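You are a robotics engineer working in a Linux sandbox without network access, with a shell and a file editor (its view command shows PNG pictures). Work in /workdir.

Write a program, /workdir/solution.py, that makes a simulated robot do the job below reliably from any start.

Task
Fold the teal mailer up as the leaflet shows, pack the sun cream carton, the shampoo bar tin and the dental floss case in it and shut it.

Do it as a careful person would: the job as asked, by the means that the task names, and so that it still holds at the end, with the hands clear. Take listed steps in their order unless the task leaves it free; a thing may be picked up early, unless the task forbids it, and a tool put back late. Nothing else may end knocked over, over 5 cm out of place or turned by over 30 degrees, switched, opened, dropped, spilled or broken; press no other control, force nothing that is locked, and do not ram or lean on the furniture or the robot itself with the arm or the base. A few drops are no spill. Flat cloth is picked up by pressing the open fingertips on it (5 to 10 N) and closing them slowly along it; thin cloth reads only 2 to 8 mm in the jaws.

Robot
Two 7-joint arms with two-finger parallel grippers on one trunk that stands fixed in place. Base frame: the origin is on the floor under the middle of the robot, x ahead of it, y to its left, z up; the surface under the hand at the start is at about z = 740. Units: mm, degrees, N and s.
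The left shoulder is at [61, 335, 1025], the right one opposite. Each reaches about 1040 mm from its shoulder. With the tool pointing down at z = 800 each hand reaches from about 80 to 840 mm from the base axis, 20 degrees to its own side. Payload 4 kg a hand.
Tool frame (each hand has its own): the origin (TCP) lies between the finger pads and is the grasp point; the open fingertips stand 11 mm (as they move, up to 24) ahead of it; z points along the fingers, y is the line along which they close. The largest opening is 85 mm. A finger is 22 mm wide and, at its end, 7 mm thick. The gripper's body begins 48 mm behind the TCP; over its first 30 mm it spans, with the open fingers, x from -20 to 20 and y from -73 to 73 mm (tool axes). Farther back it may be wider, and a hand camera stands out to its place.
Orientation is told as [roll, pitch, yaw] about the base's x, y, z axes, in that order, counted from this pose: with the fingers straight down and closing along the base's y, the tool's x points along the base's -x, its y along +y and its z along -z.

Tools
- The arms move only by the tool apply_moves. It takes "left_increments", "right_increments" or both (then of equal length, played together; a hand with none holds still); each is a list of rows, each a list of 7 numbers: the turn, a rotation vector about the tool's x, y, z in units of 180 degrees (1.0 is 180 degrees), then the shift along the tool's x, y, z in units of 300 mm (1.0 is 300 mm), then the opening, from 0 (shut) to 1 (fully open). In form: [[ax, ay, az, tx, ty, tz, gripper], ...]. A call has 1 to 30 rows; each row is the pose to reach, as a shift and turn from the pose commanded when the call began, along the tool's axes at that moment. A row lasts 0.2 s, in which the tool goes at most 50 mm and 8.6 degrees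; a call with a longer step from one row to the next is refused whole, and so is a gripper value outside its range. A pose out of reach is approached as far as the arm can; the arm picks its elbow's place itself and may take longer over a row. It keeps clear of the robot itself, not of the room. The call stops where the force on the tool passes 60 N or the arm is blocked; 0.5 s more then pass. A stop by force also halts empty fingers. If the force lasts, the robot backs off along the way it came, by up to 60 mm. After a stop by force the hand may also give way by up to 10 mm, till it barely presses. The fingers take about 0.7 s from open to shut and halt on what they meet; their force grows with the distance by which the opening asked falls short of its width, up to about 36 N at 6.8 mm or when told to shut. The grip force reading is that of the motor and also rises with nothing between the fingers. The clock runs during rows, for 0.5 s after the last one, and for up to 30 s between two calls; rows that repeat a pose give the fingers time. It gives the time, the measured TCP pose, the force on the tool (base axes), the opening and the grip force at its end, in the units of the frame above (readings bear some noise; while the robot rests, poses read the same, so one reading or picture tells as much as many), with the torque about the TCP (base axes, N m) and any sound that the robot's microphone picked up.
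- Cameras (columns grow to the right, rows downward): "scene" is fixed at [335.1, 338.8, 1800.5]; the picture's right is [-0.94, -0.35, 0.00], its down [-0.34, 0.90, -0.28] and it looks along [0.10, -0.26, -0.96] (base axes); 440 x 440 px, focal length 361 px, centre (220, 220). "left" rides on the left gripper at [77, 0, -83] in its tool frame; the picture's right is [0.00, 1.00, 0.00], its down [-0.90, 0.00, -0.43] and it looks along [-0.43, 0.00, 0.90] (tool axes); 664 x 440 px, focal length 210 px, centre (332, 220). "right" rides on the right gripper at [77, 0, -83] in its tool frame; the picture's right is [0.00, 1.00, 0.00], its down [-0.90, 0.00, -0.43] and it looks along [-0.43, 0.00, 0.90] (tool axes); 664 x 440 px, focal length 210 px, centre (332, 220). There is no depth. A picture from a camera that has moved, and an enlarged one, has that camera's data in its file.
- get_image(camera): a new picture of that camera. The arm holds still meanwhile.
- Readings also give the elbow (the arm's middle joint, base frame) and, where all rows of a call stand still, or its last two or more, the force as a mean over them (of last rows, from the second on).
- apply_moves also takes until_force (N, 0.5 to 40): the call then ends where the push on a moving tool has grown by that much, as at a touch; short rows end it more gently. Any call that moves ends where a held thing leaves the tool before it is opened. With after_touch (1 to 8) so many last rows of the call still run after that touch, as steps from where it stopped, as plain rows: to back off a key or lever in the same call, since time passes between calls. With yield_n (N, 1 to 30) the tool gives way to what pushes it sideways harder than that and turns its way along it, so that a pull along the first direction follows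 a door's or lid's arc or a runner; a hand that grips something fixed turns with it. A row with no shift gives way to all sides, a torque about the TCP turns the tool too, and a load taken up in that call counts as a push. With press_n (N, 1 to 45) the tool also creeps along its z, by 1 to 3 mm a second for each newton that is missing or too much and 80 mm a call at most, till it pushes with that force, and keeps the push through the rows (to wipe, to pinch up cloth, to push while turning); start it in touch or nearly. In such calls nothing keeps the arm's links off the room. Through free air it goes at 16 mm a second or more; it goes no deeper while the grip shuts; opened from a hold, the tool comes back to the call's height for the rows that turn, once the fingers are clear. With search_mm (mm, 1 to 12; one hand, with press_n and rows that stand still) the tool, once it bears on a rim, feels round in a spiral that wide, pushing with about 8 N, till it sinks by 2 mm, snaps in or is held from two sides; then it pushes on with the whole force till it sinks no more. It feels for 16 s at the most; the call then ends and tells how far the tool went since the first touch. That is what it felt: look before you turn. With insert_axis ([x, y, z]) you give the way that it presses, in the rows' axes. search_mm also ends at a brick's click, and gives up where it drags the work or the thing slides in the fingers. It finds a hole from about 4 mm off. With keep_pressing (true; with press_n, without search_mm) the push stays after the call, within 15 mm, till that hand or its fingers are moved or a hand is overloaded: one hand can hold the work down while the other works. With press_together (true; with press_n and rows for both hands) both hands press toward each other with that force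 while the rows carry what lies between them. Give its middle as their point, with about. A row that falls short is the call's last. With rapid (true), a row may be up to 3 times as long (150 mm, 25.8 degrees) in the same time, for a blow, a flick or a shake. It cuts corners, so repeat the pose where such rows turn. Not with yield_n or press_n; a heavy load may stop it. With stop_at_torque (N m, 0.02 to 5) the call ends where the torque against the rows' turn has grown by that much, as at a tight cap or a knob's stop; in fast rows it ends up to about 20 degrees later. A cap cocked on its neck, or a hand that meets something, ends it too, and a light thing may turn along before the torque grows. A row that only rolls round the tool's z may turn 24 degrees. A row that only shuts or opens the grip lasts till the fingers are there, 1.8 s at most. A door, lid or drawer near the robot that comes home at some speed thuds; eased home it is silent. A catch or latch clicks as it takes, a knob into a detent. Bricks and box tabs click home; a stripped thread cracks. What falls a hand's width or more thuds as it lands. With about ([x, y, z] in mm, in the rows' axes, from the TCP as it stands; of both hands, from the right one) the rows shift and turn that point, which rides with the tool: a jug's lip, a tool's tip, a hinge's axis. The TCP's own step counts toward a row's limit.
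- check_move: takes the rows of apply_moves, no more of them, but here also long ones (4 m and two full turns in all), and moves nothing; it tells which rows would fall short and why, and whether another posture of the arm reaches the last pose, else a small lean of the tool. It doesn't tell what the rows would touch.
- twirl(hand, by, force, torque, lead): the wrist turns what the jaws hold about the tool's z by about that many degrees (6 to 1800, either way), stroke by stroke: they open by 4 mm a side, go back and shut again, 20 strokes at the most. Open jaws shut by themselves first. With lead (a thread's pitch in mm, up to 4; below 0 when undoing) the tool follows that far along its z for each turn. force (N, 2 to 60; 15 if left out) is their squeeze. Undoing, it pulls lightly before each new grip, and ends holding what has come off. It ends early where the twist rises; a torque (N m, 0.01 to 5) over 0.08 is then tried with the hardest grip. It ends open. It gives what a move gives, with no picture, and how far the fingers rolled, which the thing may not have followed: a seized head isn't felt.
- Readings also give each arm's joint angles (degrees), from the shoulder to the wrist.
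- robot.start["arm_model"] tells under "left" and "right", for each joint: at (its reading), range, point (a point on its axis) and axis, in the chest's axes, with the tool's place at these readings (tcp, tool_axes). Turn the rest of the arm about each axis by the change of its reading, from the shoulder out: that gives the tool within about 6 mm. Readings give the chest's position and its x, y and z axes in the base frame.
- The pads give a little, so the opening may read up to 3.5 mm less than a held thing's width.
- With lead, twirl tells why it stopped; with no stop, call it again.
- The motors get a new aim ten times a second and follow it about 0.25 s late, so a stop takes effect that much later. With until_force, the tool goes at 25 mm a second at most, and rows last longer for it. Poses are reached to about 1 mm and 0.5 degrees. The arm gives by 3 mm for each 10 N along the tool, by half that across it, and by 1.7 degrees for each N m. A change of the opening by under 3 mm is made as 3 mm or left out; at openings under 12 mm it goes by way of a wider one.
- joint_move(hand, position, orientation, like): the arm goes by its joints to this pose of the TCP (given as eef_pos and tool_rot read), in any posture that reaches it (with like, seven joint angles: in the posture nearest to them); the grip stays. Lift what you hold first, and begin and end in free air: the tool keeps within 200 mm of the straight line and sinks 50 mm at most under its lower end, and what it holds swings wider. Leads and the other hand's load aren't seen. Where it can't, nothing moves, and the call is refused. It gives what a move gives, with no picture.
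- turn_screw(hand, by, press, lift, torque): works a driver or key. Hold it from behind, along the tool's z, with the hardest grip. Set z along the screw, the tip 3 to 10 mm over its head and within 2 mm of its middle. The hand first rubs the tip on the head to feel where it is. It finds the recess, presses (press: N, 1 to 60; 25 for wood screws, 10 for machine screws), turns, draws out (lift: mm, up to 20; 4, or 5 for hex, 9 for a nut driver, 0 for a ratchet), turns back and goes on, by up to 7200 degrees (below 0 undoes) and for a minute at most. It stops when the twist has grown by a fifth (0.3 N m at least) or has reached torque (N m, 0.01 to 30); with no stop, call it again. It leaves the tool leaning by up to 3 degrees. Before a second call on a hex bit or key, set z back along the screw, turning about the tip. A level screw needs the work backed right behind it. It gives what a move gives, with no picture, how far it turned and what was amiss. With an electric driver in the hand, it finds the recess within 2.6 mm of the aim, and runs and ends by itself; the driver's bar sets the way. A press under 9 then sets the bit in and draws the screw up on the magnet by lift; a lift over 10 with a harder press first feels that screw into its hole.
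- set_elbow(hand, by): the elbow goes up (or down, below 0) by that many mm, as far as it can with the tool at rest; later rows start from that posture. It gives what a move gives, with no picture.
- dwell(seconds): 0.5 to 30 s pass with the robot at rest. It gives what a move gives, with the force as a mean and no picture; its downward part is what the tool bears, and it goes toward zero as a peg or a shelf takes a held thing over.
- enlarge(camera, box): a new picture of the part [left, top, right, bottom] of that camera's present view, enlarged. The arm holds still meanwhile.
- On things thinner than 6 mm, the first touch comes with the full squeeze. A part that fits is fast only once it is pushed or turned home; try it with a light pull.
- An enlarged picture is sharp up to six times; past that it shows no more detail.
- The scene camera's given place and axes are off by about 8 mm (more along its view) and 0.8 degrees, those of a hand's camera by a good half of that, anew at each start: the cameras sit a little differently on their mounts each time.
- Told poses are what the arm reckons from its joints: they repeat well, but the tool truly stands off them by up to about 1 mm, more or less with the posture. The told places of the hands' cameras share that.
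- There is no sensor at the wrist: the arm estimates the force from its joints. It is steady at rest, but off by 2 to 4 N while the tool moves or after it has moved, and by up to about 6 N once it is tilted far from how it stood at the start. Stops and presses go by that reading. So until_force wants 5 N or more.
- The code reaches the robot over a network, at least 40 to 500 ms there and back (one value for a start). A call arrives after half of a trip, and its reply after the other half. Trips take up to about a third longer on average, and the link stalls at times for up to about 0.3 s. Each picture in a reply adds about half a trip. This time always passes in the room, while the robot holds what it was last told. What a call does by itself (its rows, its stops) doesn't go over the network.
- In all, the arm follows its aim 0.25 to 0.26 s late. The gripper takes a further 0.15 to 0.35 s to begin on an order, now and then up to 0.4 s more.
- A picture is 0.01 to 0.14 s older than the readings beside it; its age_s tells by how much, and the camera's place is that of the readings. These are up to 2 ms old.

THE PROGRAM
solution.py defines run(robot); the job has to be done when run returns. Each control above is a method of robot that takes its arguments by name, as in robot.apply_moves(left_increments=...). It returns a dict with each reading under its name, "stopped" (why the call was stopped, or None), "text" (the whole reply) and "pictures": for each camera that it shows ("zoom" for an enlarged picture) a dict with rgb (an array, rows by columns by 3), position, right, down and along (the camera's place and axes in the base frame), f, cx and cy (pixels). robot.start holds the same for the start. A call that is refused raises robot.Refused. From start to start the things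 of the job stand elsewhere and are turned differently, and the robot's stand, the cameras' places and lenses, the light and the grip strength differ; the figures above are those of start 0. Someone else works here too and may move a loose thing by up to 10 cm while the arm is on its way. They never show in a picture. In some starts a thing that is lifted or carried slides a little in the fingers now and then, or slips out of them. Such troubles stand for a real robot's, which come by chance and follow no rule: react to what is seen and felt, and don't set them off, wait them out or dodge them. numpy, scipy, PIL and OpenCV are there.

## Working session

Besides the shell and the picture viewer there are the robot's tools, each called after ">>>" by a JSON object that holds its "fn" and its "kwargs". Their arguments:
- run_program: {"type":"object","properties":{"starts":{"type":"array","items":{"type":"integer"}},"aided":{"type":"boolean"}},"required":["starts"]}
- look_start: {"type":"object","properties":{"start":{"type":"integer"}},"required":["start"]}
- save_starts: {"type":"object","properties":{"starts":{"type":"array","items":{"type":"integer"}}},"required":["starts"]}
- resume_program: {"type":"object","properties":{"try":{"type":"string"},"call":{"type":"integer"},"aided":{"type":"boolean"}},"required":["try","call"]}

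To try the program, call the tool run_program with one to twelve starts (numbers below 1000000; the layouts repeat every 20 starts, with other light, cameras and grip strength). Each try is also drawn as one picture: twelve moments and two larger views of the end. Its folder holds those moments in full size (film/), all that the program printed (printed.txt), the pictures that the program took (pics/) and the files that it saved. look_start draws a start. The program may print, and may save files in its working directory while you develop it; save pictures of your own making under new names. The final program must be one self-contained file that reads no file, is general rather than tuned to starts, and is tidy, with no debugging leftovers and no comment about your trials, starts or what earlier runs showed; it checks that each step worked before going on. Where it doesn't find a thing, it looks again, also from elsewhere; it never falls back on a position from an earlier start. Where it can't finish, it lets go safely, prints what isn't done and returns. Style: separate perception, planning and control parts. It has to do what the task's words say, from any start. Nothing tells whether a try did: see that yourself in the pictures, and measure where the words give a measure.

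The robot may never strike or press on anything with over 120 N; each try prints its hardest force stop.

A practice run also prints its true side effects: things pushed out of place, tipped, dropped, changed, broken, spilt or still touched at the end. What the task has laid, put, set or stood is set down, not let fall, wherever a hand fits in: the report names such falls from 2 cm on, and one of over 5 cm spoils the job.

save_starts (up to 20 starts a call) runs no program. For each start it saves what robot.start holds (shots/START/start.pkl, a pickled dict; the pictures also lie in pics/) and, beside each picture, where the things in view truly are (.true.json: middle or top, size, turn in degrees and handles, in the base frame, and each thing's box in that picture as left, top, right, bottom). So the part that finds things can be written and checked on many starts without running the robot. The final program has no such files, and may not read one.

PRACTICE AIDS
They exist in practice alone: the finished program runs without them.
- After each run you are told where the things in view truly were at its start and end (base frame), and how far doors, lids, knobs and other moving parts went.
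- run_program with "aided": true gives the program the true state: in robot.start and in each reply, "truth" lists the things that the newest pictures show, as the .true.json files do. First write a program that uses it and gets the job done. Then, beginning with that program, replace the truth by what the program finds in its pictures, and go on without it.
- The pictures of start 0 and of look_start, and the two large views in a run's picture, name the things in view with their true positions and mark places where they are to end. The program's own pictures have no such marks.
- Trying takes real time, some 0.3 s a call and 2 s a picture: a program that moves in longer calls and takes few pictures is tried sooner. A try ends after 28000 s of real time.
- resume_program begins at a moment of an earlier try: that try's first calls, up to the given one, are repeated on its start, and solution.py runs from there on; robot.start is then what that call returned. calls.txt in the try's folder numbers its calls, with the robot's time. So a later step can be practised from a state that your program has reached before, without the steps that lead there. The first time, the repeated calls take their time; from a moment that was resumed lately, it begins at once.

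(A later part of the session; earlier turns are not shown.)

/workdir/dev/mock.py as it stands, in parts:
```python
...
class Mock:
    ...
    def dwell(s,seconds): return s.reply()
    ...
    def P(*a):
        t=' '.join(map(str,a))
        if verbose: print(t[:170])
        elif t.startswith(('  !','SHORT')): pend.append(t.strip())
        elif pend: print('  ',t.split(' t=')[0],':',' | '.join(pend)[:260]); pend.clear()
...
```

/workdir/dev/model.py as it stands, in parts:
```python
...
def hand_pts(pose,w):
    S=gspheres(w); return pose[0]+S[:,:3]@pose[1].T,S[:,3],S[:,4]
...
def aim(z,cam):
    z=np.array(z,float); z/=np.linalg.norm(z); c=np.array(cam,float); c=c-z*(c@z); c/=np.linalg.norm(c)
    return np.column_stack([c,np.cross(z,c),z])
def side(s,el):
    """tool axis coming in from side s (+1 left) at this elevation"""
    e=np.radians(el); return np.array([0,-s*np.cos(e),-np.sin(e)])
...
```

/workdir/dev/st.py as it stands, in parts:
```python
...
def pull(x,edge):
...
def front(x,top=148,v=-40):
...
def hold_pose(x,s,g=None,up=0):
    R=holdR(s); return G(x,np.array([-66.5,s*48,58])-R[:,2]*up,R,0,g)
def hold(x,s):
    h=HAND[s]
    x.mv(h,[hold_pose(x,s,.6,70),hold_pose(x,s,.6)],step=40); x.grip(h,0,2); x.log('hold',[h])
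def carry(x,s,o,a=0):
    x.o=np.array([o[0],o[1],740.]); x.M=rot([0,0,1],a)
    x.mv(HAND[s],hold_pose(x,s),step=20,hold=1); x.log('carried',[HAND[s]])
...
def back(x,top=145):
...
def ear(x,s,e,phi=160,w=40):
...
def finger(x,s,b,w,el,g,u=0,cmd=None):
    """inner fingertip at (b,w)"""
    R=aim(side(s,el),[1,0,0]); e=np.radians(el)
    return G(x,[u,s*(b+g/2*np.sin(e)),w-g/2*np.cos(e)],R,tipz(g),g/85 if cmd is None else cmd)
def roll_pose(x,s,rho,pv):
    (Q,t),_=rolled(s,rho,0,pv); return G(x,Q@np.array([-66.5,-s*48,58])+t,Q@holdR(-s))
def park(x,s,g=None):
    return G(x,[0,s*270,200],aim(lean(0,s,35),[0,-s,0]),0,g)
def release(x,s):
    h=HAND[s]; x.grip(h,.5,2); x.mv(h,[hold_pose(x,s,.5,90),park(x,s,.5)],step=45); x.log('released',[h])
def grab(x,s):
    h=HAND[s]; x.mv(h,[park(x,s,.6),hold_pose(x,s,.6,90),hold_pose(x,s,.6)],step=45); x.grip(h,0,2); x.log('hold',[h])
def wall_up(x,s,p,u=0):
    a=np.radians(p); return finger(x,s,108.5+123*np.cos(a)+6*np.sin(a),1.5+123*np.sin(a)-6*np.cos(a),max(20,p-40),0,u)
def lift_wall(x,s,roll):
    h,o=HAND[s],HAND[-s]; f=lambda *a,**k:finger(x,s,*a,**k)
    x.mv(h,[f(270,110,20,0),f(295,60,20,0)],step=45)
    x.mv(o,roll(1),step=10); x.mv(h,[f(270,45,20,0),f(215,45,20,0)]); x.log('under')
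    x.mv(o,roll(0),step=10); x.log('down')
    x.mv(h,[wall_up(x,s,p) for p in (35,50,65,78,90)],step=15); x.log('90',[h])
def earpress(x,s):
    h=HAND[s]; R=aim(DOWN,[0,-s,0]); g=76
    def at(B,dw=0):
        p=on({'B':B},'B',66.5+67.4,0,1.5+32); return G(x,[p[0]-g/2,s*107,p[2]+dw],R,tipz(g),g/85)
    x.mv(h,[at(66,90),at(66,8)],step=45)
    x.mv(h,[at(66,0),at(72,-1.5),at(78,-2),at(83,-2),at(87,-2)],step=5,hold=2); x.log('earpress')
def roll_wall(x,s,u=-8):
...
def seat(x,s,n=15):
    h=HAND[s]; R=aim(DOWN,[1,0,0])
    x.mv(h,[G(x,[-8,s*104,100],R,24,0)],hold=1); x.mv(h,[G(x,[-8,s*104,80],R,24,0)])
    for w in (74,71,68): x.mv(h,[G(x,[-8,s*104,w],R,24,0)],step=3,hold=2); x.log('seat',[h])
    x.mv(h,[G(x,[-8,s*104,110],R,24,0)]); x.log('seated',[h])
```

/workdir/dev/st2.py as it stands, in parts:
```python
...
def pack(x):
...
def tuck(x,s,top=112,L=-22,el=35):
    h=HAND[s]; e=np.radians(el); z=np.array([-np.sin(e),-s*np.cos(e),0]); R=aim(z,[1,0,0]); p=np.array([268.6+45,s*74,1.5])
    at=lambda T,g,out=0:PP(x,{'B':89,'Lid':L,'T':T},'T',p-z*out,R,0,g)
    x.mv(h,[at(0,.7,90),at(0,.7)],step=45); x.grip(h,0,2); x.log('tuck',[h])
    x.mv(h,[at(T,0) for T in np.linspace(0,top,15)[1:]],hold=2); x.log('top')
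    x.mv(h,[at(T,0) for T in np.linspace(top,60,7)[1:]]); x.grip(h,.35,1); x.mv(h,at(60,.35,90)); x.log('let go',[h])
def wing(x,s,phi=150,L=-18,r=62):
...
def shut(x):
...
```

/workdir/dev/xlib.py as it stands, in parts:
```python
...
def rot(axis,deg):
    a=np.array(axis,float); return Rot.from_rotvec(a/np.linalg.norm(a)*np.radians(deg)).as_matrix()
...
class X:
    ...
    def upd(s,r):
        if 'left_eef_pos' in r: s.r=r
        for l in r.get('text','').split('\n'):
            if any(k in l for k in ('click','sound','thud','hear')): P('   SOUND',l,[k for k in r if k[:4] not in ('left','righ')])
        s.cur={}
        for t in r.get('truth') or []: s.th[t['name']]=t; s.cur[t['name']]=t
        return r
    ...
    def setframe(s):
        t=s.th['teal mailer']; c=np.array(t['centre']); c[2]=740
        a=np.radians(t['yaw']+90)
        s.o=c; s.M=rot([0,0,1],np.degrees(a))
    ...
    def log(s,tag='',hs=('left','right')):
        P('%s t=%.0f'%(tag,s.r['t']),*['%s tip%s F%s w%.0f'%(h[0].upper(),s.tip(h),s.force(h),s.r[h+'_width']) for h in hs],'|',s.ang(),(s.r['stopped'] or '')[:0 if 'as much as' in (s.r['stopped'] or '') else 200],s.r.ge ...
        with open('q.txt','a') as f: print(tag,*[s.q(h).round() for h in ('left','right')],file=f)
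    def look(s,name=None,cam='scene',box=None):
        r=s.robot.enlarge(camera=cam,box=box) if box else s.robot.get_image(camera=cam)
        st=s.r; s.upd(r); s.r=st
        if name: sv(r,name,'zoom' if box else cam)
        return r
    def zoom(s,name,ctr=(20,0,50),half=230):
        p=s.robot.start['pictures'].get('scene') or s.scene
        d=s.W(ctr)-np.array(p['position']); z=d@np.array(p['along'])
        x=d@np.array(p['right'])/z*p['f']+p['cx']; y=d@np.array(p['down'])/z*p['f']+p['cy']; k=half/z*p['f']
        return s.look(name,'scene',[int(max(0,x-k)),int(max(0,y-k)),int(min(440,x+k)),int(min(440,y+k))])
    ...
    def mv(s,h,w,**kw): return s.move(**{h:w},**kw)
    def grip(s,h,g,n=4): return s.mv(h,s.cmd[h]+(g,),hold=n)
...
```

View /tmp/m.png

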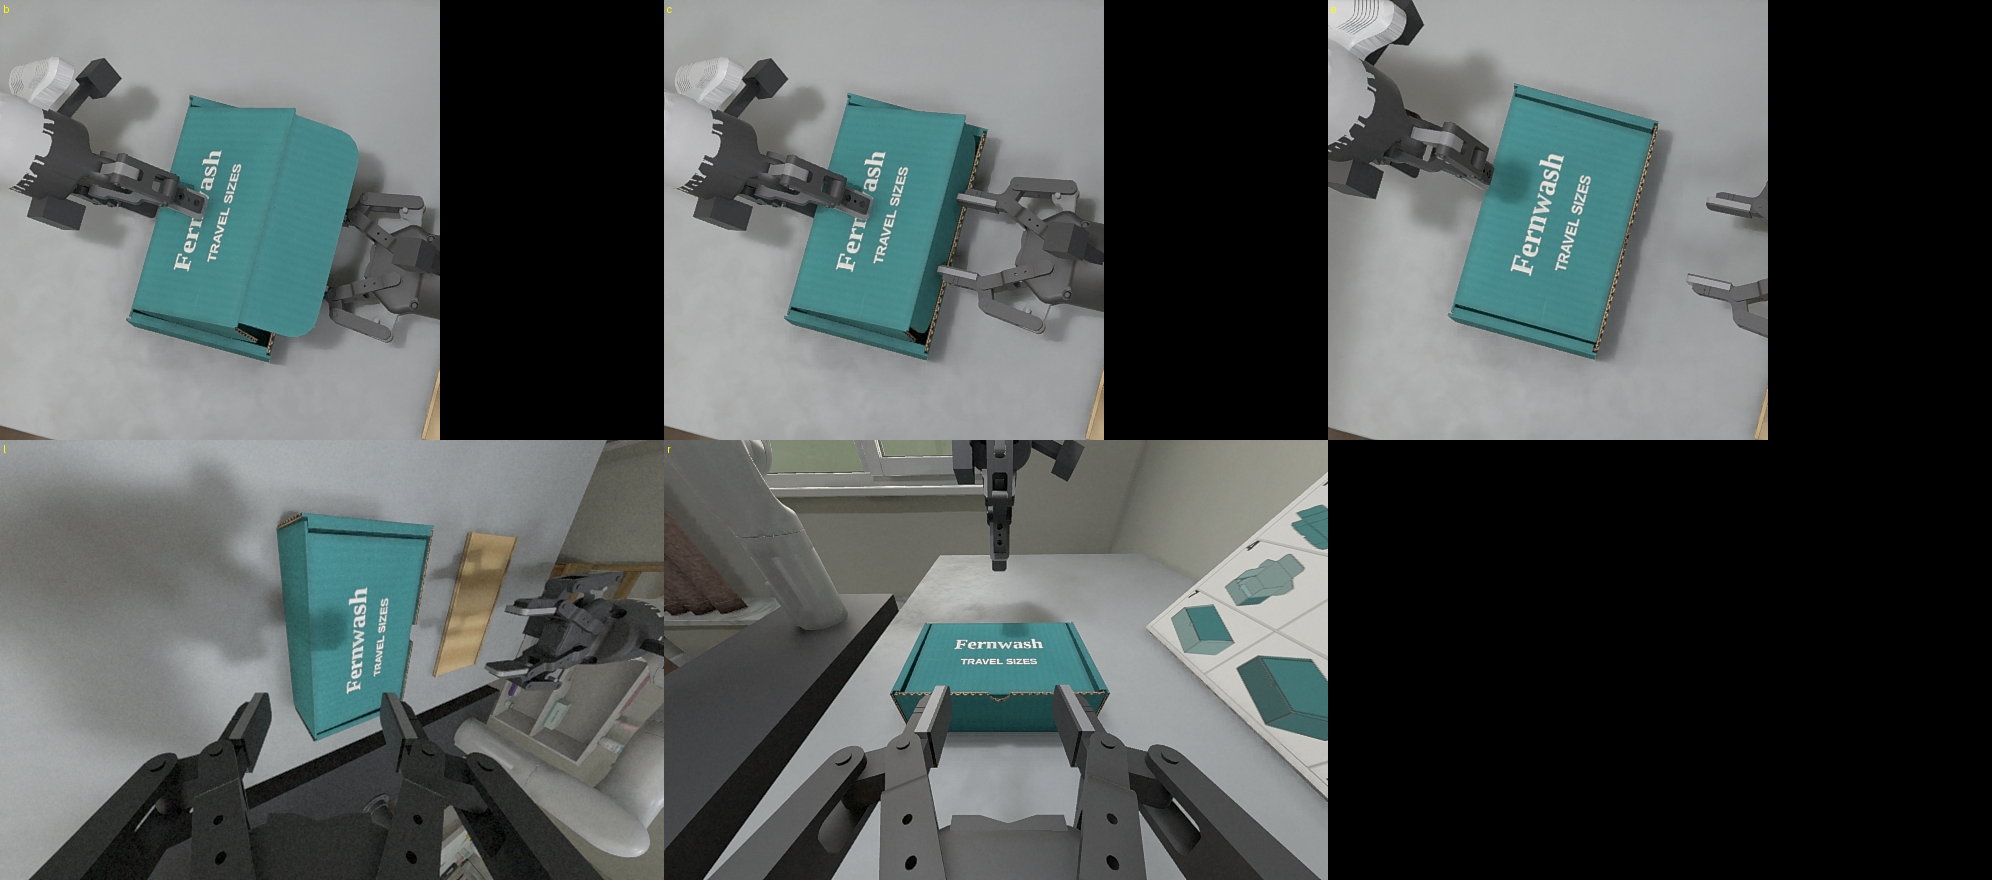

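```bash
cd /workdir/dev; for i in 10 11 12 13 14 15 16; do echo "## e$i"; cat e$i.py; done; cat mock.py; cat lg.sh mk.sh; nproc; free -g
```

```text
## e10
def run(robot):
    x=X(robot); x.setframe()
    pull(x,222); x.look(); x.log(); x.setframe()
    front(x); x.look(); x.setframe()
    hold(x,-1); carry(x,-1,(400,x.o[1]+20),12); x.look(); x.log()
    back(x)
## e11
def run(robot):
    x=X(robot); x.o=np.array([0,0,740.]); x.M=np.eye(3)
    R=aim(lean(-1,0,12),[0,1,0])
    x.mv('right',G(x,[330,-50,200],R,24,0),step=45)
    x.mv('left',(x.cmd['left'][0]+[100,300,0],x.cmd['left'][1]),step=45)
    x.mv('right',G(x,[200,150,60],R,24,0),step=45); x.log()
    x.look('a','right')
    for cam,ln in (([0,1,0],12),([0,1,0],0),([0,1,0],25),([-1,0,0],12),([1,0,0],12)):
      for w in (-20,-10):
        o=[]
        for xx in (160,170,175,180,185,190,200):
            R=aim(lean(-1,0,ln),cam); p0,R0_=x.cmd['right']; rows=[]
            for ww in (60,w):
                p,Rr=G(x,[xx,150,ww],R,24)
                rows.append([float(v) for v in list(Rot.from_matrix(R0_.T@Rr).as_rotvec()/np.pi)+list(R0_.T@(p-p0)/300)+[0]])
            r=robot.check_move(right_increments=rows)
            if xx in(160,200) and ln==12 and w==-20 and cam[1]: P(r['text'][:600],list(r.keys()))
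            import re
            m=re.search(r'(\d+) mm',r['text']); o.append((xx,m.group(1) if m else 'ok'))
        P(cam,ln,w,o)
## e12
def run(robot):
    x=X(robot)
    if getattr(robot,'mock',None) is True:
        x.setframe(); pull(x,222); front(x); hold(x,-1); carry(x,-1,(400,x.o[1]+20),12); back(x)
    else:
        x.scene=x.look()['pictures']['scene']; x.setframe(); x.cmd['right']=hold_pose(x,-1)
    ear(x,1,1); ear(x,1,-1); sidewall(x,1)
## e13
def run(robot):
    x=X(robot)
    if getattr(robot,'mock',None) is True:
        x.setframe(); pull(x,222); front(x); hold(x,-1); carry(x,-1,(400,x.o[1]+20),12); back(x); ear(x,1,1); ear(x,1,-1)
    else:
        x.scene=x.look()['pictures']['scene']; x.setframe(); x.cmd['right']=hold_pose(x,-1)
    x.mv('left',park(x,1),step=45)
    carry(x,-1,(440,240),0); release(x,-1); grab(x,1)
    x.look()
    ear(x,-1,1); ear(x,-1,-1)
    lift_wall(x,-1,lambda k:roll_pose(x,1,0,0) if 0 else roll_pose(x,-1,14*k,263))
    x.mv('right',[wall_up(x,-1,p) for p in (70,50,35)]+[finger(x,-1,290,80,20,0),finger(x,-1,290,170,30,0)],step=30); x.log('lifted'); x.zoom('a',(0,0,50),300)
    release(x,1); grab(x,-1); earpress(x,1); x.zoom('b',(0,0,50),300); release(x,-1)
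    x.mv('right',[finger(x,-1,290,170,30,0),finger(x,-1,280,65,20,0),wall_up(x,-1,28)],step=45)
    x.mv('right',[wall_up(x,-1,p,-8) for p in (35,50,65,78,90)],step=15); x.log('90')
    roll_wall(x,-1)
    f=lambda *a,**k:finger(x,-1,*a,u=-8,**k)
    x.grip('right',.5,3); x.mv('right',[f(85,30,90,40)]); x.log('open')
    x.mv('right',[f(85,110,90,40),f(200,200,60,40)]); x.log('off'); x.zoom('e',(0,0,50),250)
## e14
def run(robot):
    x=X(robot); x.scene=x.look()['pictures']['scene']; x.o=np.array([440,240,740.]); x.M=np.eye(3); s=-1; h='right'
    f=lambda *a,**k:finger(x,-1,*a,u=-8,**k)
    x.mv(h,[f(75,36,90,36)],step=6); x.log('a150')
    x.mv(h,[f(75,7,90,36)],step=6); x.log('low')
    x.mv(h,[f(86,7,90,25)],step=5,hold=2); x.log('a170'); P(x.r['right_finger_force'])
    x.mv(h,[f(100,7,90,10,cmd=0)],step=4,hold=4); x.log('shut'); P(x.r['text'][-700:]); P(x.r.keys())
    x.mv('left',[(x.cmd['left'][0]+[0,0,80],x.cmd['left'][1]),park(x,1,.5)]); x.look()
    x.grip('right',.5,3); x.log('open')
    x.mv('right',[f(85,110,90,40),f(200,200,60,40)]); x.log('off'); x.zoom('e',(0,0,50),200); x.look('l','left')
## e15
def run(robot):
    x=X(robot); x.scene=x.look()['pictures']['scene']; x.o=np.array([440,238,740.]); x.M=np.eye(3)
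    seat(x,-1); x.mv('right',park(x,-1,.6),step=45); x.look(); x.log()
    grab(x,-1); lift_wall(x,1,lambda k:roll_pose(x,1,10*k,110)); roll_wall(x,1); seat(x,1)
    x.mv('left',park(x,1,.6),step=45); release(x,-1)
    x.look(); x.log(); x.zoom('e',(0,0,50),200); x.look('l','left')
## e16
def run(robot):
    x=X(robot)
    if getattr(robot,'mock',None) is True:
        x.o=np.array([439,238,740.]); x.M=np.eye(3); x.home('left',park(x,1)); x.home('right',park(x,-1))
    else:
        x.scene=x.look()['pictures']['scene']; x.o=np.array([439,238,740.]); x.M=np.eye(3)
    grab(x,-1); carry(x,-1,(450,120),0); release(x,-1); x.look()
    pack(x); x.mv('right',park(x,-1,.6),step=45); x.zoom('a',(0,0,50),200); x.look()
    grab(x,1); tuck(x,-1); wing(x,-1); x.mv('right',park(x,-1,.6),step=45); release(x,1); grab(x,-1); wing(x,1); x.mv("left",park(x,1,.6),step=45); carry(x,-1,(480,190),28); release(x,-1)
    x.look(); shut(x); x.move(left=park(x,1),right=park(x,-1),step=45)
    x.look(); x.log(); x.zoom('e',(0,0,50),200); x.look('l','left'); x.look(); x.upd(x.robot.dwell(seconds=20)); x.log('later')
import sys,pickle,json,glob,numpy as np
def truth(s):
    d={}
    for f in glob.glob(f'/workdir/shots/{s}/pics/*.true.json'):
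        for t in json.load(open(f))['things']: d[t['name']]=t
    return list(d.values())
class Mock:
    class Refused(Exception): pass
    def __init__(s,start,ns):
        s.ns=ns; st=pickle.load(open(f'/workdir/shots/{start}/start.pkl','rb')); s.start=st; st['truth']=truth(start)
        s.K={h:ns['Kin'](st['arm_model'][h]) for h in('left','right')}
        s.q={h:np.array(st[h+'_joint angles']) for h in s.K}; s.cmd={h:s.K[h].fk(s.q[h])[:2] for h in s.K}; s.g={h:1. for h in s.K}; s.t=0; s.mock=True
        s.note=''
    def reply(s):
        r={'t':s.t,'stopped':None,'text':'','pictures':{}}
        for h in s.K:
            p,R,_,_=s.K[h].fk(s.q[h]); r.update({h+'_eef_pos':p,h+'_tool_rot':s.ns['R2rpy'](R),h+'_wrist_force':[0,0,0],h+'_width':s.g[h]*85,h+'_joint angles':s.q[h],h+'_finger_force':0})
        return r
    def apply_moves(s,left_increments=None,right_increments=None,**kw):
        Rot=s.ns['Rot']; I={h:v for h,v in(('left',left_increments),('right',right_increments)) if v is not None}; c0=dict(s.cmd); worst={}; aa=999
        for i in range(len(next(iter(I.values())))):
            for h,rows in I.items():
                r=np.array(rows[i]); p0,R0=c0[h]; s.cmd[h]=(p0+R0@r[3:6]*300,R0@Rot.from_rotvec(r[:3]*np.pi).as_matrix()); s.g[h]=r[6]
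                K=s.K[h]; s.q[h],ok=K.ik(s.cmd[h],s.q[h],it=16,margin=0,centre=1.)
                sl=K.slack(s.q[h]) if ok else -1
                if sl<worst.get(h,(99,))[0]: worst[h]=(sl,i,s.q[h].round())
            s.t+=.2
            B={}
            for h in s.K:
                a,ra=s.ns['arm_pts'](s.K[h],s.q[h]); b,rb,k=s.ns['hand_pts'](s.cmd[h],85*s.g[h]); B[h]=(a,ra,np.vstack([a,b[k>1]]),np.r_[ra,rb[k>1]])
            for h,o in(('left','right'),('right','left')):
                aa=min(aa,(np.linalg.norm(B[h][0][:,None]-B[o][2],axis=2)-B[h][1][:,None]-B[o][3]).min())
        for h,w in worst.items():
            if w[0]<6: s.ns['P']('  !slack',h,'%.0f row %d'%w[:2],w[2])
        if aa<25: s.ns['P']('  !arms %.0f'%aa)
        s.t+=.5; return s.reply()
    def joint_move(s,hand,position,orientation,like=None):
        s.cmd[hand]=(np.array(position),s.ns['rpy2R'](orientation)); s.q[hand],ok=s.K[hand].ik(s.cmd[hand],like if like is not None else s.q[hand]); return s.reply()
    def dwell(s,seconds): return s.reply()
if __name__=='__main__':
    ns={}; exec(open('/workdir/solution.py').read(),ns)
    verbose='-v' in sys.argv; pend=[]
    def P(*a):
        t=' '.join(map(str,a))
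        if verbose: print(t[:170])
        elif t.startswith(('  !','SHORT')): pend.append(t.strip())
        elif pend: print('  ',t.split(' t=')[0],':',' | '.join(pend)[:260]); pend.clear()
    ns['P']=P; X=ns['X']; X.look=lambda s,*a,**k:None; X.zoom=lambda s,*a,**k:None
    sf=X.setframe; X.setframe=lambda s:None if hasattr(s,'o') else sf(s)
    for a in sys.argv[1:]:
        if a[0]!='-': print('start',a); ns['run'](Mock(int(a),ns)); P('end')
#!/bin/bash
cd /workdir/runs; d=$(ls -d [0-9]* | sort -n | tail -1); echo $d; cat $d/log.txt | cut -c1-${1:-230}; date +%T
#!/bin/bash
cd /workdir/dev; cat xlib.py model.py "$@" > ../solution.py; python3 -c "import ast;ast.parse(open('/workdir/solution.py').read())"; date +%T
2
               total        used        free      shared  buff/cache   available
Mem:               3           0           3           0           0           3
Swap:              0           0           0
```

```bash
cd /workdir; ls shots/3 shots/3/pics 2>/dev/null; python3 - <<'E'
import json,glob,pickle
import numpy as np
for s in range(20):
    f=glob.glob('shots/%d/**/*scene*.true.json'%s,recursive=True)
    T={}
    for f in glob.glob('shots/%d/**/*.true.json'%s,recursive=True):
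        for t in json.load(open(f))['things']: T[t['name']]=t
    m=T.get('teal mailer'); b=T.get('toiletry board'); l=T.get('mailer leaflet')
    g=lambda t:(np.round(t['centre'][:2]).tolist(),round(t['yaw'])) if t else None
    print(s,g(m),'board',g(b),'leaf',g(l),[g(T.get(n)) for n in('sun cream carton','shampoo bar tin','dental floss case')])
print(T.keys()); print(T['mailer leaflet'])
E
```

```text
shots/3:
pics
start.pkl

shots/3/pics:
000_left.json
000_left.png
000_left.true.json
000_right.json
000_right.png
000_right.true.json
000_scene.json
000_scene.png
000_scene.true.json
0 ([355.0, 145.0], -99) board ([417.0, -216.0], -79) leaf None [([333.0, -232.0], -76), ([410.0, -205.0], -87), ([497.0, -209.0], -73)]
1 ([427.0, 112.0], -105) board ([477.0, -302.0], -73) leaf None [([396.0, -327.0], -70), ([469.0, -292.0], -81), ([556.0, -286.0], -67)]
2 ([430.0, 208.0], -113) board ([573.0, -206.0], 1) leaf None [([575.0, -291.0], 4), ([561.0, -211.0], -7), ([580.0, -125.0], 7)]
3 ([399.0, 183.0], -119) board ([436.0, -183.0], -91) leaf None [([351.0, -182.0], -88), ([431.0, -170.0], -99), ([516.0, -191.0], -85)]
4 ([474.0, 240.0], -61) board ([514.0, -152.0], -89) leaf None [([429.0, -153.0], -86), ([508.0, -140.0], -97), ([594.0, -159.0], -83)]
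5 ([402.0, 168.0], -120) board ([507.0, -202.0], -86) leaf None [([422.0, -209.0], -83), ([501.0, -191.0], -94), ([587.0, -205.0], -80)]
6 ([366.0, 186.0], -75) board ([432.0, -224.0], -98) leaf None [([348.0, -212.0], -95), ([429.0, -212.0], -106), ([510.0, -243.0], -92)]
7 ([402.0, 225.0], -113) board ([429.0, -200.0], -80) leaf None [([345.0, -215.0], -77), ([422.0, -189.0], -88), ([509.0, -195.0], -74)]
8 ([448.0, 259.0], -91) board ([489.0, -119.0], -91) leaf None [([404.0, -118.0], -88), ([485.0, -107.0], -99), ([569.0, -129.0], -85)]
9 ([448.0, 204.0], -73) board ([501.0, -158.0], 93) leaf None [([586.0, -154.0], 96), ([507.0, -169.0], 85), ([421.0, -153.0], 99)]
10 ([441.0, 236.0], -111) board ([503.0, -224.0], 86) leaf None [([588.0, -230.0], 89), ([507.0, -236.0], 78), ([424.0, -210.0], 92)]
11 ([431.0, 229.0], -75) board ([514.0, -195.0], -83) leaf None [([429.0, -205.0], -80), ([507.0, -184.0], -91), ([594.0, -194.0], -77)]
12 ([455.0, 180.0], -68) board ([511.0, -183.0], -83) leaf None [([427.0, -193.0], -80), ([505.0, -171.0], -91), ([592.0, -181.0], -77)]
13 ([422.0, 194.0], -64) board ([406.0, -169.0], -90) leaf None [([321.0, -169.0], -87), ([401.0, -157.0], -98), ([486.0, -177.0], -84)]
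14 ([403.0, 198.0], -63) board ([472.0, -187.0], -79) leaf None [([389.0, -203.0], -76), ([465.0, -176.0], -87), ([552.0, -179.0], -73)]
15 ([387.0, 108.0], -98) board ([582.0, -282.0], -107) leaf None [([500.0, -258.0], -104), ([580.0, -269.0], -115), ([656.0, -313.0], -101)]
16 ([391.0, 260.0], -99) board None leaf None [([580.0, -227.0], 2), ([570.0, -147.0], -9), ([592.0, -62.0], 5)]
17 ([421.0, 118.0], -103) board ([557.0, -235.0], -88) leaf None [([472.0, -238.0], -85), ([552.0, -223.0], -96), ([637.0, -239.0], -82)]
18 ([443.0, 238.0], -85) board None leaf None [([475.0, -141.0], -86), ([555.0, -128.0], -97), ([640.0, -147.0], -83)]
19 ([391.0, 73.0], -109) board ([511.0, -284.0], -99) leaf None [([428.0, -271.0], -96), ([508.0, -272.0], -107), ([589.0, -305.0], -93)]
dict_keys(['teal mailer', 'sun cream carton', 'teal mailer inside', 'shampoo bar tin', 'dental floss case', 'toiletry board', 'teal mailer front wall', 'teal mailer right outer wall', 'teal mailer back wall', 'teal mailer right front ear', 'teal mailer right lid wing', 'teal mailer right back ear', 'teal mailer right wall top', 'teal mailer left outer wall', 'teal mailer left front ear', 'teal mailer right inner wall'])Traceback (most recent call last):
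  File "<stdin>", line 11, in <module>
KeyError: 'mailer leaflet'
```

```bash
cd /workdir/dev; cat > e18.py <<'E'
EDGES=[222,250,255,222,315,250,207,235,285,290,270,300,300,240,270,245,265,285,295,210]
XY=[(355,145),(427,112),(430,208),(399,183),(474,240),(402,168),(366,186),(402,225),(448,259),(448,204),(441,236),(431,229),(455,180),(422,194),(403,198),(387,108),(391,260),(421,118),(443,238),(391,73)]
def obst(x,rows):
    for h in rows:
        best=(99,)
        for i,r in enumerate(rows[h]):
            p,rad,_=hand_pts(r[:2],r[2]*85)
            for n in x.obs:
                t=x.th.get(n)
                if not t: continue
                q=np.abs((p-t['centre'])@rot([0,0,1],t['yaw']))-np.array(t['size'])/2
                best=min(best,((np.linalg.norm(np.maximum(q,0),axis=1)-rad).min(),n,i))
        if best[0]<12: P('  !obst',h,'%.0f %s row %d'%best)
_cr=checkrows
def checkrows(x,rows): _cr(x,rows); obst(x,rows)
def relook(x,tag,name=None):
    x.look(); x.log(tag); x.setframe()
    if name:
        x.zoom(name,(20,0,50),300)
        for h in ('left','right'): x.look(name+'_'+h,h)
def run(robot):
    x=X(robot); x.setframe(); x.obs=['toiletry board','sun cream carton','shampoo bar tin','dental floss case']
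    k=int(np.argmin(np.linalg.norm(np.array(XY)-x.o[:2],axis=1))); edge=EDGES[k]
    pull(x,edge); relook(x,'pulled')
    front(x); relook(x,'front')
    hold(x,-1); carry(x,-1,(max(400,edge+150),260),12); x.look(); x.log()
    back(x); ear(x,1,1); ear(x,1,-1); x.mv('left',park(x,1),step=45)
    carry(x,-1,(440,320),0); release(x,-1); relook(x,'ears l','s1'); grab(x,1)
    ear(x,-1,1); ear(x,-1,-1)
    lift_wall(x,-1,lambda k:roll_pose(x,-1,14*k,263))
    x.mv('right',[wall_up(x,-1,p) for p in (70,50,35)]+[finger(x,-1,290,80,20,0),finger(x,-1,290,170,30,0)],step=30); x.log('lifted')
    release(x,1); relook(x,'ears r','s2'); grab(x,-1); earpress(x,1); release(x,-1)
    x.mv('right',[finger(x,-1,290,170,30,0),finger(x,-1,280,65,20,0),wall_up(x,-1,28)],step=45)
    x.mv('right',[wall_up(x,-1,p,-8) for p in (35,50,65,78,90)],step=15); x.log('90')
    roll_wall(x,-1); x.mv('left',[(x.cmd['left'][0]+[0,0,80],x.cmd['left'][1]),park(x,1,.5)])
    seat(x,-1); x.mv('right',park(x,-1,.6),step=45); relook(x,'wall r','s3')
    grab(x,-1); carry(x,-1,(440,240),0); lift_wall(x,1,lambda k:roll_pose(x,1,10*k,110)); roll_wall(x,1); seat(x,1)
    x.mv('left',park(x,1,.6),step=45); carry(x,-1,(450,130),0); release(x,-1); relook(x,'wall l','s4'); x.obs=x.obs[:1]
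    pack(x); x.mv('right',park(x,-1,.6),step=45); relook(x,'packed','s5')
    grab(x,1); tuck(x,-1); wing(x,-1); x.mv('right',park(x,-1,.6),step=45); release(x,1); grab(x,-1); wing(x,1)
    x.mv('left',(np.array([450,490,950.]),x.cmd['left'][1]),step=45)
    for a in (30,60,90): carry(x,-1,(450,140),a)
    x.grip('right',.5,2); x.mv('right',[hold_pose(x,-1,.5,90),(np.array([450,-110,980.]),aim(side(-1,40),[0,0,1]))],step=45)
    relook(x,'turned','s6'); shut(x); relook(x,'shut','s7'); x.upd(x.robot.dwell(seconds=10)); x.log('later')
E
sed -i 's/; x.zoom(.[abc].,([^)]*),[0-9]*)//g' st.py st2.py; grep -c zoom st.py st2.py; ./mk.sh st.py st2.py e18.py; python3 -c "
import json
for t in json.load(open('/workdir/shots/8/pics/000_scene.true.json'))['things'][:7]: print(t)" | cut -c1-250; time OMP_NUM_THREADS=1 python3 mock.py 8 16 19 4
```

```text
st.py:0
st2.py:0
06:26:48
{'name': 'teal mailer', 'centre': [448.0, 259.0, 741.0], 'size': [216.0, 133.0, 3.0], 'yaw': -91.0, 'tilt': 0, 'foot_top_z': [740.0, 743.0], 'box': [143, 171, 231, 247]}
{'name': 'sun cream carton', 'centre': [404.0, -118.0, 756.0], 'size': [105.0, 36.0, 21.0], 'yaw': -88.0, 'tilt': 0, 'foot_top_z': [746.0, 767.0], 'box': [276, 274, 319, 306]}
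{'name': 'teal mailer inside', 'top': [452.0, 259.0, 743.0], 'size': [172.0, 106.0], 'yaw': -91.0}
{'name': 'shampoo bar tin', 'centre': [485.0, -107.0, 755.0], 'size': [53.0, 53.0, 19.0], 'yaw': -99.0, 'tilt': 0, 'foot_top_z': [746.0, 765.0], 'box': [297, 252, 318, 273]}
{'name': 'dental floss case', 'centre': [569.0, -129.0, 754.0], 'size': [44.0, 50.0, 17.0], 'yaw': -85.0, 'tilt': 0, 'foot_top_z': [746.0, 763.0], 'box': [318, 230, 339, 252]}
{'name': 'toiletry board', 'centre': [489.0, -119.0, 745.0], 'size': [140.0, 260.0, 10.0], 'yaw': -91.0, 'tilt': 0, 'foot_top_z': [740.0, 750.0], 'box': [265, 213, 354, 320]}
{'name': 'teal mailer left outer wall', 'centre': [451.0, 404.0, 741.0], 'moves': 'turns', 'axis': [1.0, -0.02, 0.0], 'pivot': [450.0, 368.0, 741.0], 'now': 0.0, 'shut_open': [90.0, 0.0], 'box': [122, 159, 169, 207]}
start 8
   arc : !table right -15 row 2/11
   under : !obst right 7 sun cream carton row 13 | !obst right 5 sun cream carton row 0
   90 : !obst right 11 sun cream carton row 14
   wall r : !slack right 1 row 11 [  -8.   88. -118.  102.  -95.  -82.  174.]
   hold : !slack right 1 row 0 [  -8.   88. -118.  102.  -95.  -82.  174.]
   released : !slack right -1 row 5 [  -6.  108. -155.  112.  -91. -117.  175.] | SHORT right 85 [  -2.7  112.6 -170.   111.1  -90.6 -117.   175. ]
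   gripped : !obst right 10 toiletry board row 17 | !slack right -1 row 0 [ -15.  102. -148.  114.  -99. -117.  175.] | SHORT right 138 [ 46.7  51.3  35.6 104.5 -14.3  32.4 172.5] | !table right -11 row 0/3 | !slack right 5 row 0 [ 46.  51.  34. 104. -11.  32. 170.]
   gripped : !obst right 9 toiletry board row 14 | !obst right -0 toiletry board row 0
   gripped : !obst right 7 toiletry board row 14 | !obst right 2 toiletry board row 0
start 16
   ear swept : !obst right 2 dental floss case row 5
start 19
   wall r : !slack right 1 row 11 [  -8.   88. -119.  102.  -94.  -83.  174.]
   hold : !slack right 1 row 0 [  -8.   88. -118.  102.  -95.  -82.  174.]
   released : !slack right -1 row 5 [  -6.  108. -155.  112.  -91. -117.  175.] | SHORT right 85 [  -2.7  112.6 -170.   111.2  -90.6 -117.   175. ]
   gripped : !obst right 10 toiletry board row 17 | !slack right -1 row 0 [ -16.  101. -148.  114. -100. -117.  175.] | SHORT right 350 [   7.5   75.1 -157.5  145.  -175.  -117.   175. ] | !slack right -1 row 0 [   7.   75. -157.  145. -175. -117.  175.]
   down : !slack right -1 row 0 [   8.   75. -160.  145. -175. -117.  175.] | SHORT right 283 [ 44.1  96.1  86.9  15.3 -89.7  80.7 158.4] | !table right -131 row 0/35 | !slack right -1 row 0 [ 44.  96.  87.  15. -89.  81. 158.] | SHORT right 67 [  57.8   87.8  106.7   2
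   up : !slack right 6 row 2 [ 80.  80. 109.  63. -90. 111. 164.]
   gripped : !obst right 9 toiletry board row 15 | !obst right -0 toiletry board row 0
   gripped : !obst right 7 toiletry board row 16 | !obst right 2 toiletry board row 0
   top : !slack right -1 row 16 [  75.   93.   92.  132. -171.  113.  173.] | SHORT right 28 [  76.7   95.    96.2  133.3 -170.9  111.1  172.5]
   let go : !slack right -1 row 0 [  73.   92.   91.  131. -171.  114.  173.] | SHORT right 26 [  63.4   76.9   82.8  120.8 -145.1  115.6  161.7] | !slack right 2 row 0 [  63.   76.   82.  121. -145.  115.  162.] | !slack right 1 row 0 [  63.   73.   86.  122. -138.  116.
   wing : !slack right 2 row 0 [  55.   60.   86.  119. -113.  115.  161.]
   lid : !slack right 2 row 9 [-18.  65. -28. 115. -81.  51. 173.] | !slack right 6 row 0 [-27.  90. -58. 110. -66.  15. 169.]
start 4
   down {1: -1, -1: 1} : !slack left 4 row 8 [-42.  15. -11. 141. -25.  26. 115.] | !slack left 0 row 2 [-53.  34. -28. 145.  10.   5.  80.] | !slack left -1 row 0 [-54.  35. -29. 145.  27.   4.  64.]
   pulled : !slack left 1 row 0 [-62.  41. -41. 144.  74.  12.  16.]
   arc : !table right -17 row 2/11
   wall r : !slack right 1 row 11 [  -8.   88. -118.  102.  -94.  -83.  174.]
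   hold : !slack right 1 row 0 [  -8.   88. -118.  102.  -95.  -82.  174.]
   released : !slack right -1 row 5 [  -6.  108. -155.  112.  -91. -117.  175.] | SHORT right 85 [  -2.8  112.6 -170.   111.2  -90.6 -117.   175. ]
   gripped : !obst right 10 toiletry board row 17 | !slack right -1 row 0 [ -15.  102. -148.  114.  -99. -117.  175.] | SHORT right 133 [ 41.6  50.2  34.9 102.1 -12.   33.7 175. ] | !table right 1 row 0/3 | !slack right 3 row 0 [ 40.  50.  33. 102.  -9.  33. 172.]
   gripped : !obst right 9 toiletry board row 14 | !obst right -0 toiletry board row 0
   gripped : !obst right 7 toiletry board row 14 | !obst right 2 toiletry board row 0
real	0m18.595s
user	0m18.447s
sys	0m0.072s
```

```bash
cd /workdir/runs; for d in 026* 027* 028* 029*; do echo $d; cat $d/q.txt | sed -E 's/\. +/ /g; s/ +/ /g' | awk 'NR%2==1' | cut -c1-100; done | head -70
```

```text
026_start3
ear swept [-62 78 -36 107 -36 49 152.] [ 19 51 -45 102 37 27 22.]
ear done [-69 76 -29 97 -28 66 150.] [ 19 51 -45 102 37 27 22.]
ear squeezed [-81 85 -42 127 -15 32 145.] [ 19 51 -45 102 37 27 22.]
under [-68 66 -14 105 -33 70 73.] [ 2 53 -58 110 35 19 31.]
65 [-64 52 -17 116 -38 66 69.] [ 20 51 -45 103 36 26 23.]
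a45 [-35 26 -18 130 -40 36 42.] [ 20 51 -44 103 36 26 22.]
a120 [ -0 24 -1 130 -25 24 10.] [ 20 51 -44 102 36 26 22.]
a170 [ 18 28 12 129 -15 24 -6.] [ 20 51 -44 102 37 26 23.]
open [ 16 28 11 129 -15 24 -4.] [ 21 51 -44 102 37 25 23.]
027_start3
carried [-82 30 -45 112 -12 64 123.] [ 31 53 -38 90 34 29 11.]
hold [-41 38 -37 129 0 23 99.] [-26 45 -72 108 23 34 42.]
ear squeezed [-40 38 -37 128 0 23 99.] [-15 104 -76 93 31 8 76.]
ear swept [-40 38 -37 128 0 23 99.] [-12 100 -64 115 31 -18 74.]
ear done [-41 38 -37 128 0 23 99.] [-33 102 -63 121 38 -5 76.]
down [-42 39 -38 128 1 23 98.] [-34 92 -64 114 -11 7 28.]
lifted [-41 39 -38 128 1 23 98.] [-42 60 -66 118 -20 22 15.]
hold [-67 45 -42 84 -2 79 120.] [ 33 51 -34 91 27 27 16.]
released [-23 32 -28 116 24 37 70.] [-24 42 -67 108 15 33 50.]
a45 [-23 32 -28 116 24 37 70.] [ 28 41 -17 97 -27 27 -17.]
a120 [-23 32 -28 116 24 37 70.] [ 51 48 4 79 -14 46 -40.]
a170 [-23 32 -28 116 24 37 70.] [ 56 53 9 70 -9 57 -46.]
open [-23 32 -28 116 24 37 70.] [ 56 53 9 71 -9 56 -46.]
028_start3
a150 [-23 32 -28 116 24 37 70.] [ 56 54 9 68 -9 59 -46.]
a170 [-23 32 -28 116 24 37 70.] [ 56 55 8 72 -10 54 -45.]
open [-67 44 -42 84 -2 78 120.] [ 56 55 9 72 -9 54 -45.]
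029_start3
seat [-67 44 -42 84 -2 78 120.] [ 55 49 8 70 -7 62 -46.]
seat [-67 44 -42 84 -2 78 120.] [ 55 49 8 70 -7 62 -46.]
 [-67 44 -42 84 -2 78 120.] [-21 37 -58 108 -1 32 65.]
under [-58 73 -18 73 -26 91 58.] [ 27 49 -33 101 11 12 35.]
90 [-44 38 -18 104 -27 62 46.] [ 37 49 -24 92 11 24 29.]
a90 [-26 32 -13 116 -20 39 31.] [ 37 49 -24 92 11 24 29.]
low [ 2 35 4 121 -6 24 7.] [ 37 49 -25 92 11 25 30.]
shut [ 0 35 4 120 -6 25 8.] [ 38 49 -24 92 11 25 29.]
seat [ 2 26 5 118 -4 37 6.] [ 38 49 -24 92 11 25 29.]
seat [ 2 26 5 118 -4 36 6.] [ 38 49 -24 92 11 25 29.]
released [-68 46 -46 84 1 79 117.] [-20 36 -57 108 -2 33 65.]
```

```bash
cd /workdir; python3 - <<'E'
from PIL import Image
W=Image.new('RGB',(440*5,292*4))
for s in range(20):
    W.paste(Image.open(f'shots/{s}/pics/000_left.png').resize((440,292)),((s%5)*440,(s//5)*292))
W.save('/tmp/m.png')
E
```

```text
(no output)
```

View /tmp/m.png

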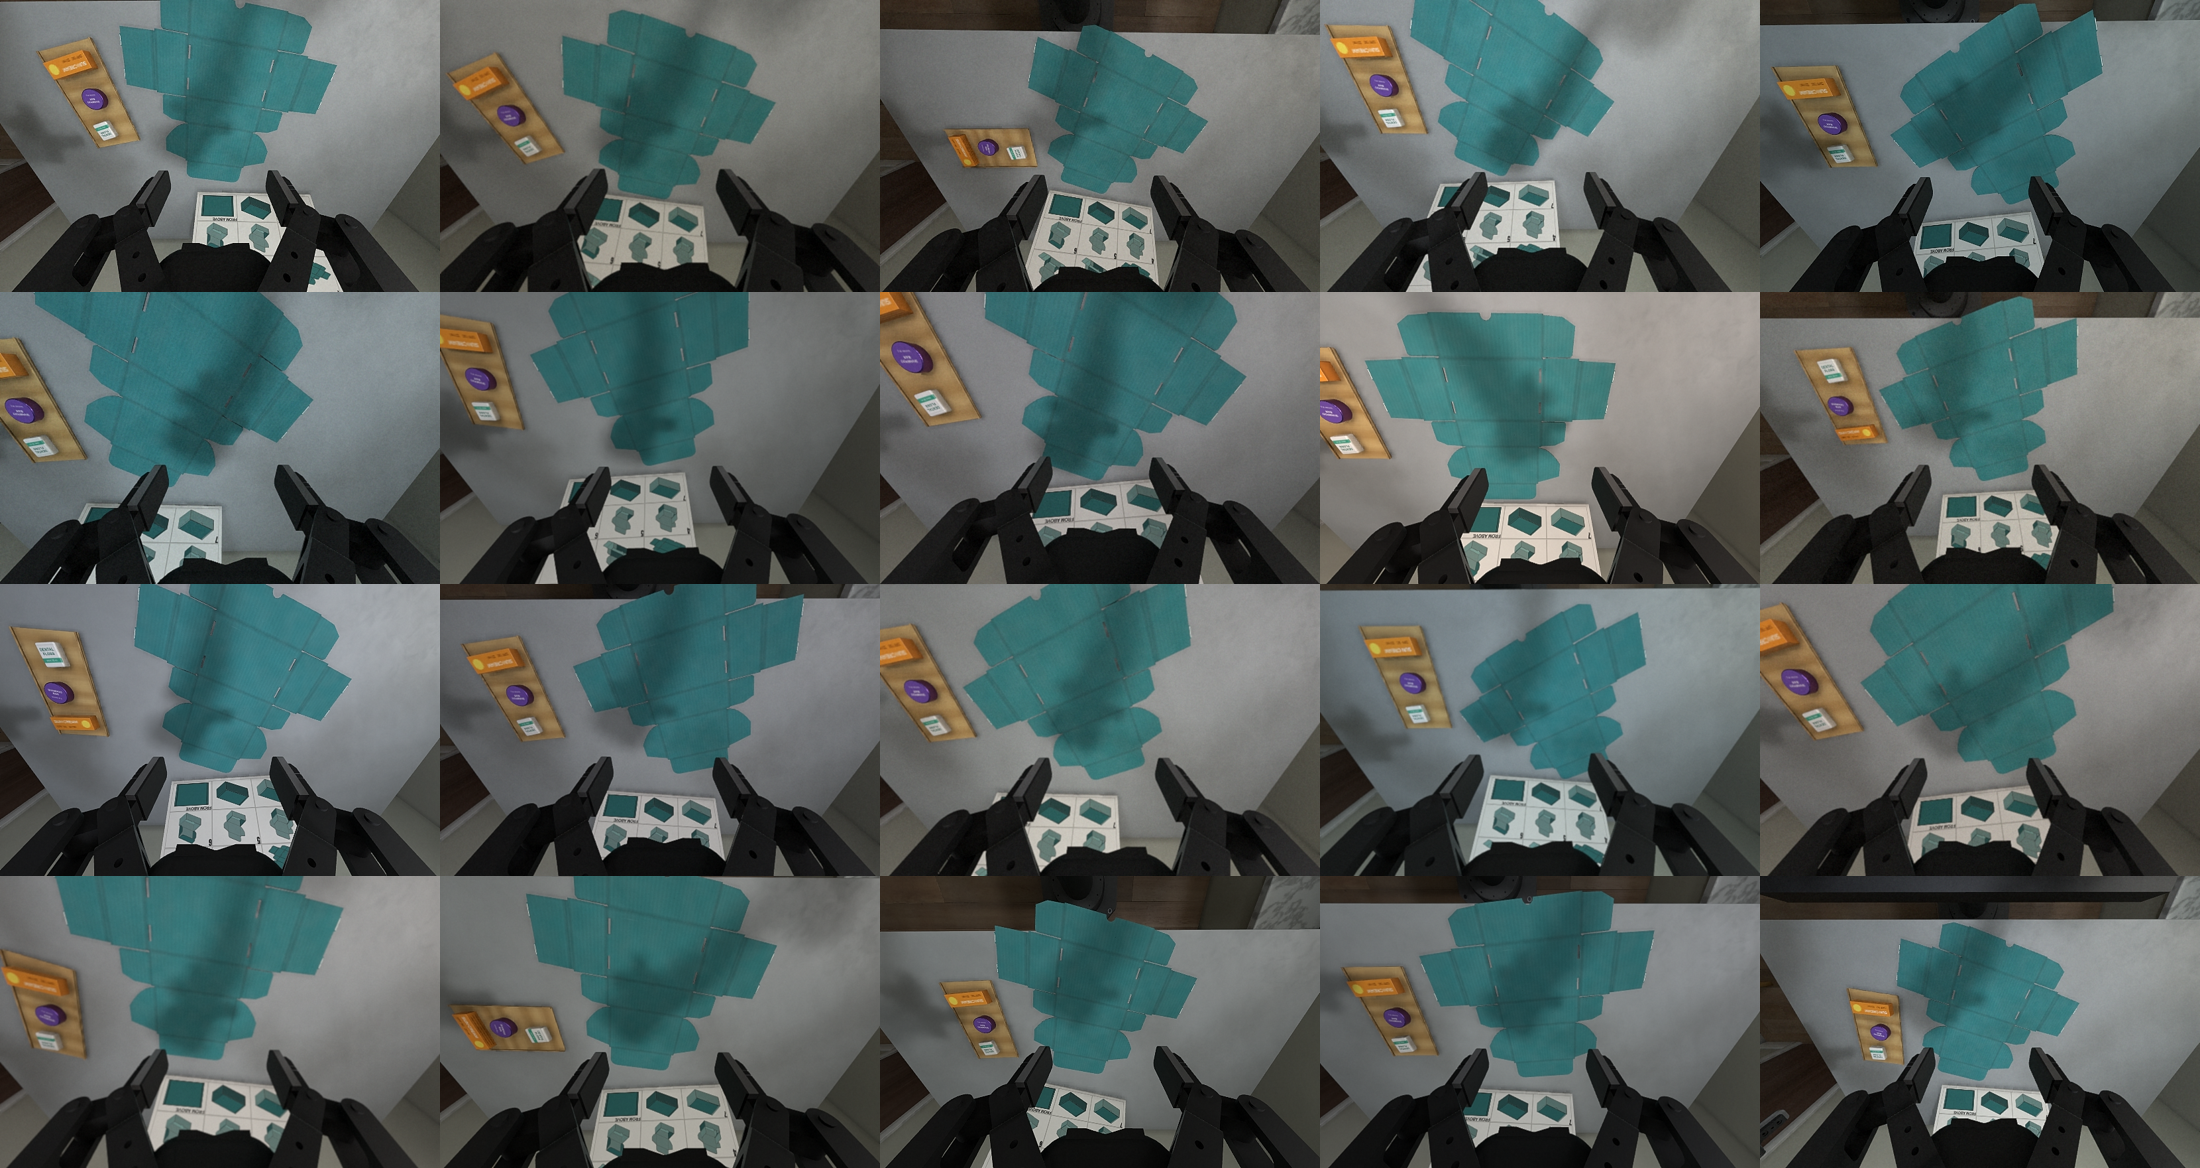

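```bash
cd /workdir/dev; python3 - <<'E'
s=open('st.py').read()
s=s.replace("return finger(x,s,108.5+123*np.cos(a)+6*np.sin(a),1.5+123*np.sin(a)-6*np.cos(a),max(20,p-40),0,u)","return finger(x,s,108.5+123*np.cos(a)+6*np.sin(a),1.5+123*np.sin(a)-6*np.cos(a),max(25,p-40),0,u)")
s=s.replace("x.mv(h,[f(270,110,20,0),f(295,60,20,0)],step=45)","x.mv(h,[f(280,130,25,0),f(295,75,25,0)],step=45)")
s=s.replace("x.mv(h,[f(270,45,20,0),f(215,45,20,0)]); x.log('under')","x.mv(h,[f(270,58,25,0),f(215,58,25,0)] if s<0 else [f(270,45,20,0),f(215,45,20,0)]); x.log('under')")
open('st.py','w').write(s)
s=open('e18.py').read()
s=s.replace("(440,320)","(440,300)").replace("finger(x,-1,290,80,20,0)","finger(x,-1,290,80,25,0)").replace("finger(x,-1,280,65,20,0),wall_up(x,-1,28)","finger(x,-1,280,70,25,0),wall_up(x,-1,30)")
s=s.replace("if best[0]<12","if best[0]<15 and not (n0:=best[1]=='toiletry board' and len(x.obs)==1)")
open('e18.py','w').write(s)
E
./mk.sh st.py st2.py e18.py; OMP_NUM_THREADS=1 python3 mock.py 8 16 18 9| cut -c1-220
```

```text
06:28:24
start 8
   arc : !table right -15 row 2/11
   ear swept : !obst right 7 toiletry board row 5
   ear swept : !obst right 10 toiletry board row 2
   ear done : !obst right 12 sun cream carton row 10
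   under : !obst right 13 sun cream carton row 1
   wall r : !slack right 1 row 11 [ -11.   88. -119.  104.  -96.  -82.  174.]
   hold : !slack right 0 row 0 [ -11.   88. -119.  104.  -96.  -82.  175.]
   released : !slack right -1 row 5 [  -6.  108. -155.  112.  -91. -117.  175.] | SHORT right 85 [  -2.7  112.6 -170.   111.1  -90.6 -117.   175. ]
   gripped : !slack right -1 row 0 [ -15.  102. -148.  114.  -99. -117.  175.] | SHORT right 138 [ 46.7  51.3  35.6 104.5 -14.3  32.4 172.5] | !table right -11 row 0/3 | !slack right 5 row 0 [ 46.  51.  34. 104. -11.  32
start 16
   ear swept : !obst right -7 dental floss case row 5
start 18
   arc : !table right -17 row 2/11
   wall r : !slack right 1 row 11 [ -11.   88. -119.  104.  -96.  -83.  174.]
   hold : !slack right 1 row 0 [ -11.   88. -119.  104.  -96.  -83.  174.]
   released : !slack right -1 row 5 [  -6.  108. -155.  112.  -91. -117.  175.] | SHORT right 85 [  -2.8  112.7 -170.   111.2  -90.6 -117.   175. ]
   gripped : !slack right -1 row 0 [ -15.  102. -148.  113.  -99. -117.  175.] | SHORT right 131 [ 38.7  53.5  33.2  91.6 -10.3  40.2 172.9] | !table right 2 row 0/3 | !slack right 4 row 0 [ 38.  53.  31.  92.  -8.  40. 
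start 9
   down {1: -1, -1: 1} : !slack left 4 row 2 [-44.  32. -17. 141. -24.  11. 125.] | !slack left 3 row 2 [-44.  34. -18. 142. -23.   9. 124.]
   pulled : !slack left 5 row 0 [-44.  35. -18. 140. -22.  10. 123.]
   arc : !table right -17 row 3/11
   ear swept : !obst right 14 sun cream carton row 5
   wall r : !slack right 1 row 11 [ -11.   88. -119.  104.  -96.  -83.  174.]
   hold : !slack right 1 row 0 [ -11.   88. -119.  104.  -96.  -83.  174.]
   released : !slack right -1 row 5 [  -6.  108. -155.  112.  -91. -117.  175.] | SHORT right 85 [  -2.7  112.6 -170.   111.2  -90.6 -117.   175. ]
   gripped : !slack right -1 row 0 [ -16.  102. -148.  114.  -99. -117.  175.] | SHORT right 131 [ 37.4  47.9  32.8 103.8  -8.1  32.3 175. ] | !slack right 3 row 0 [ 36.  47.  31. 104.  -5.  32. 172.]
```

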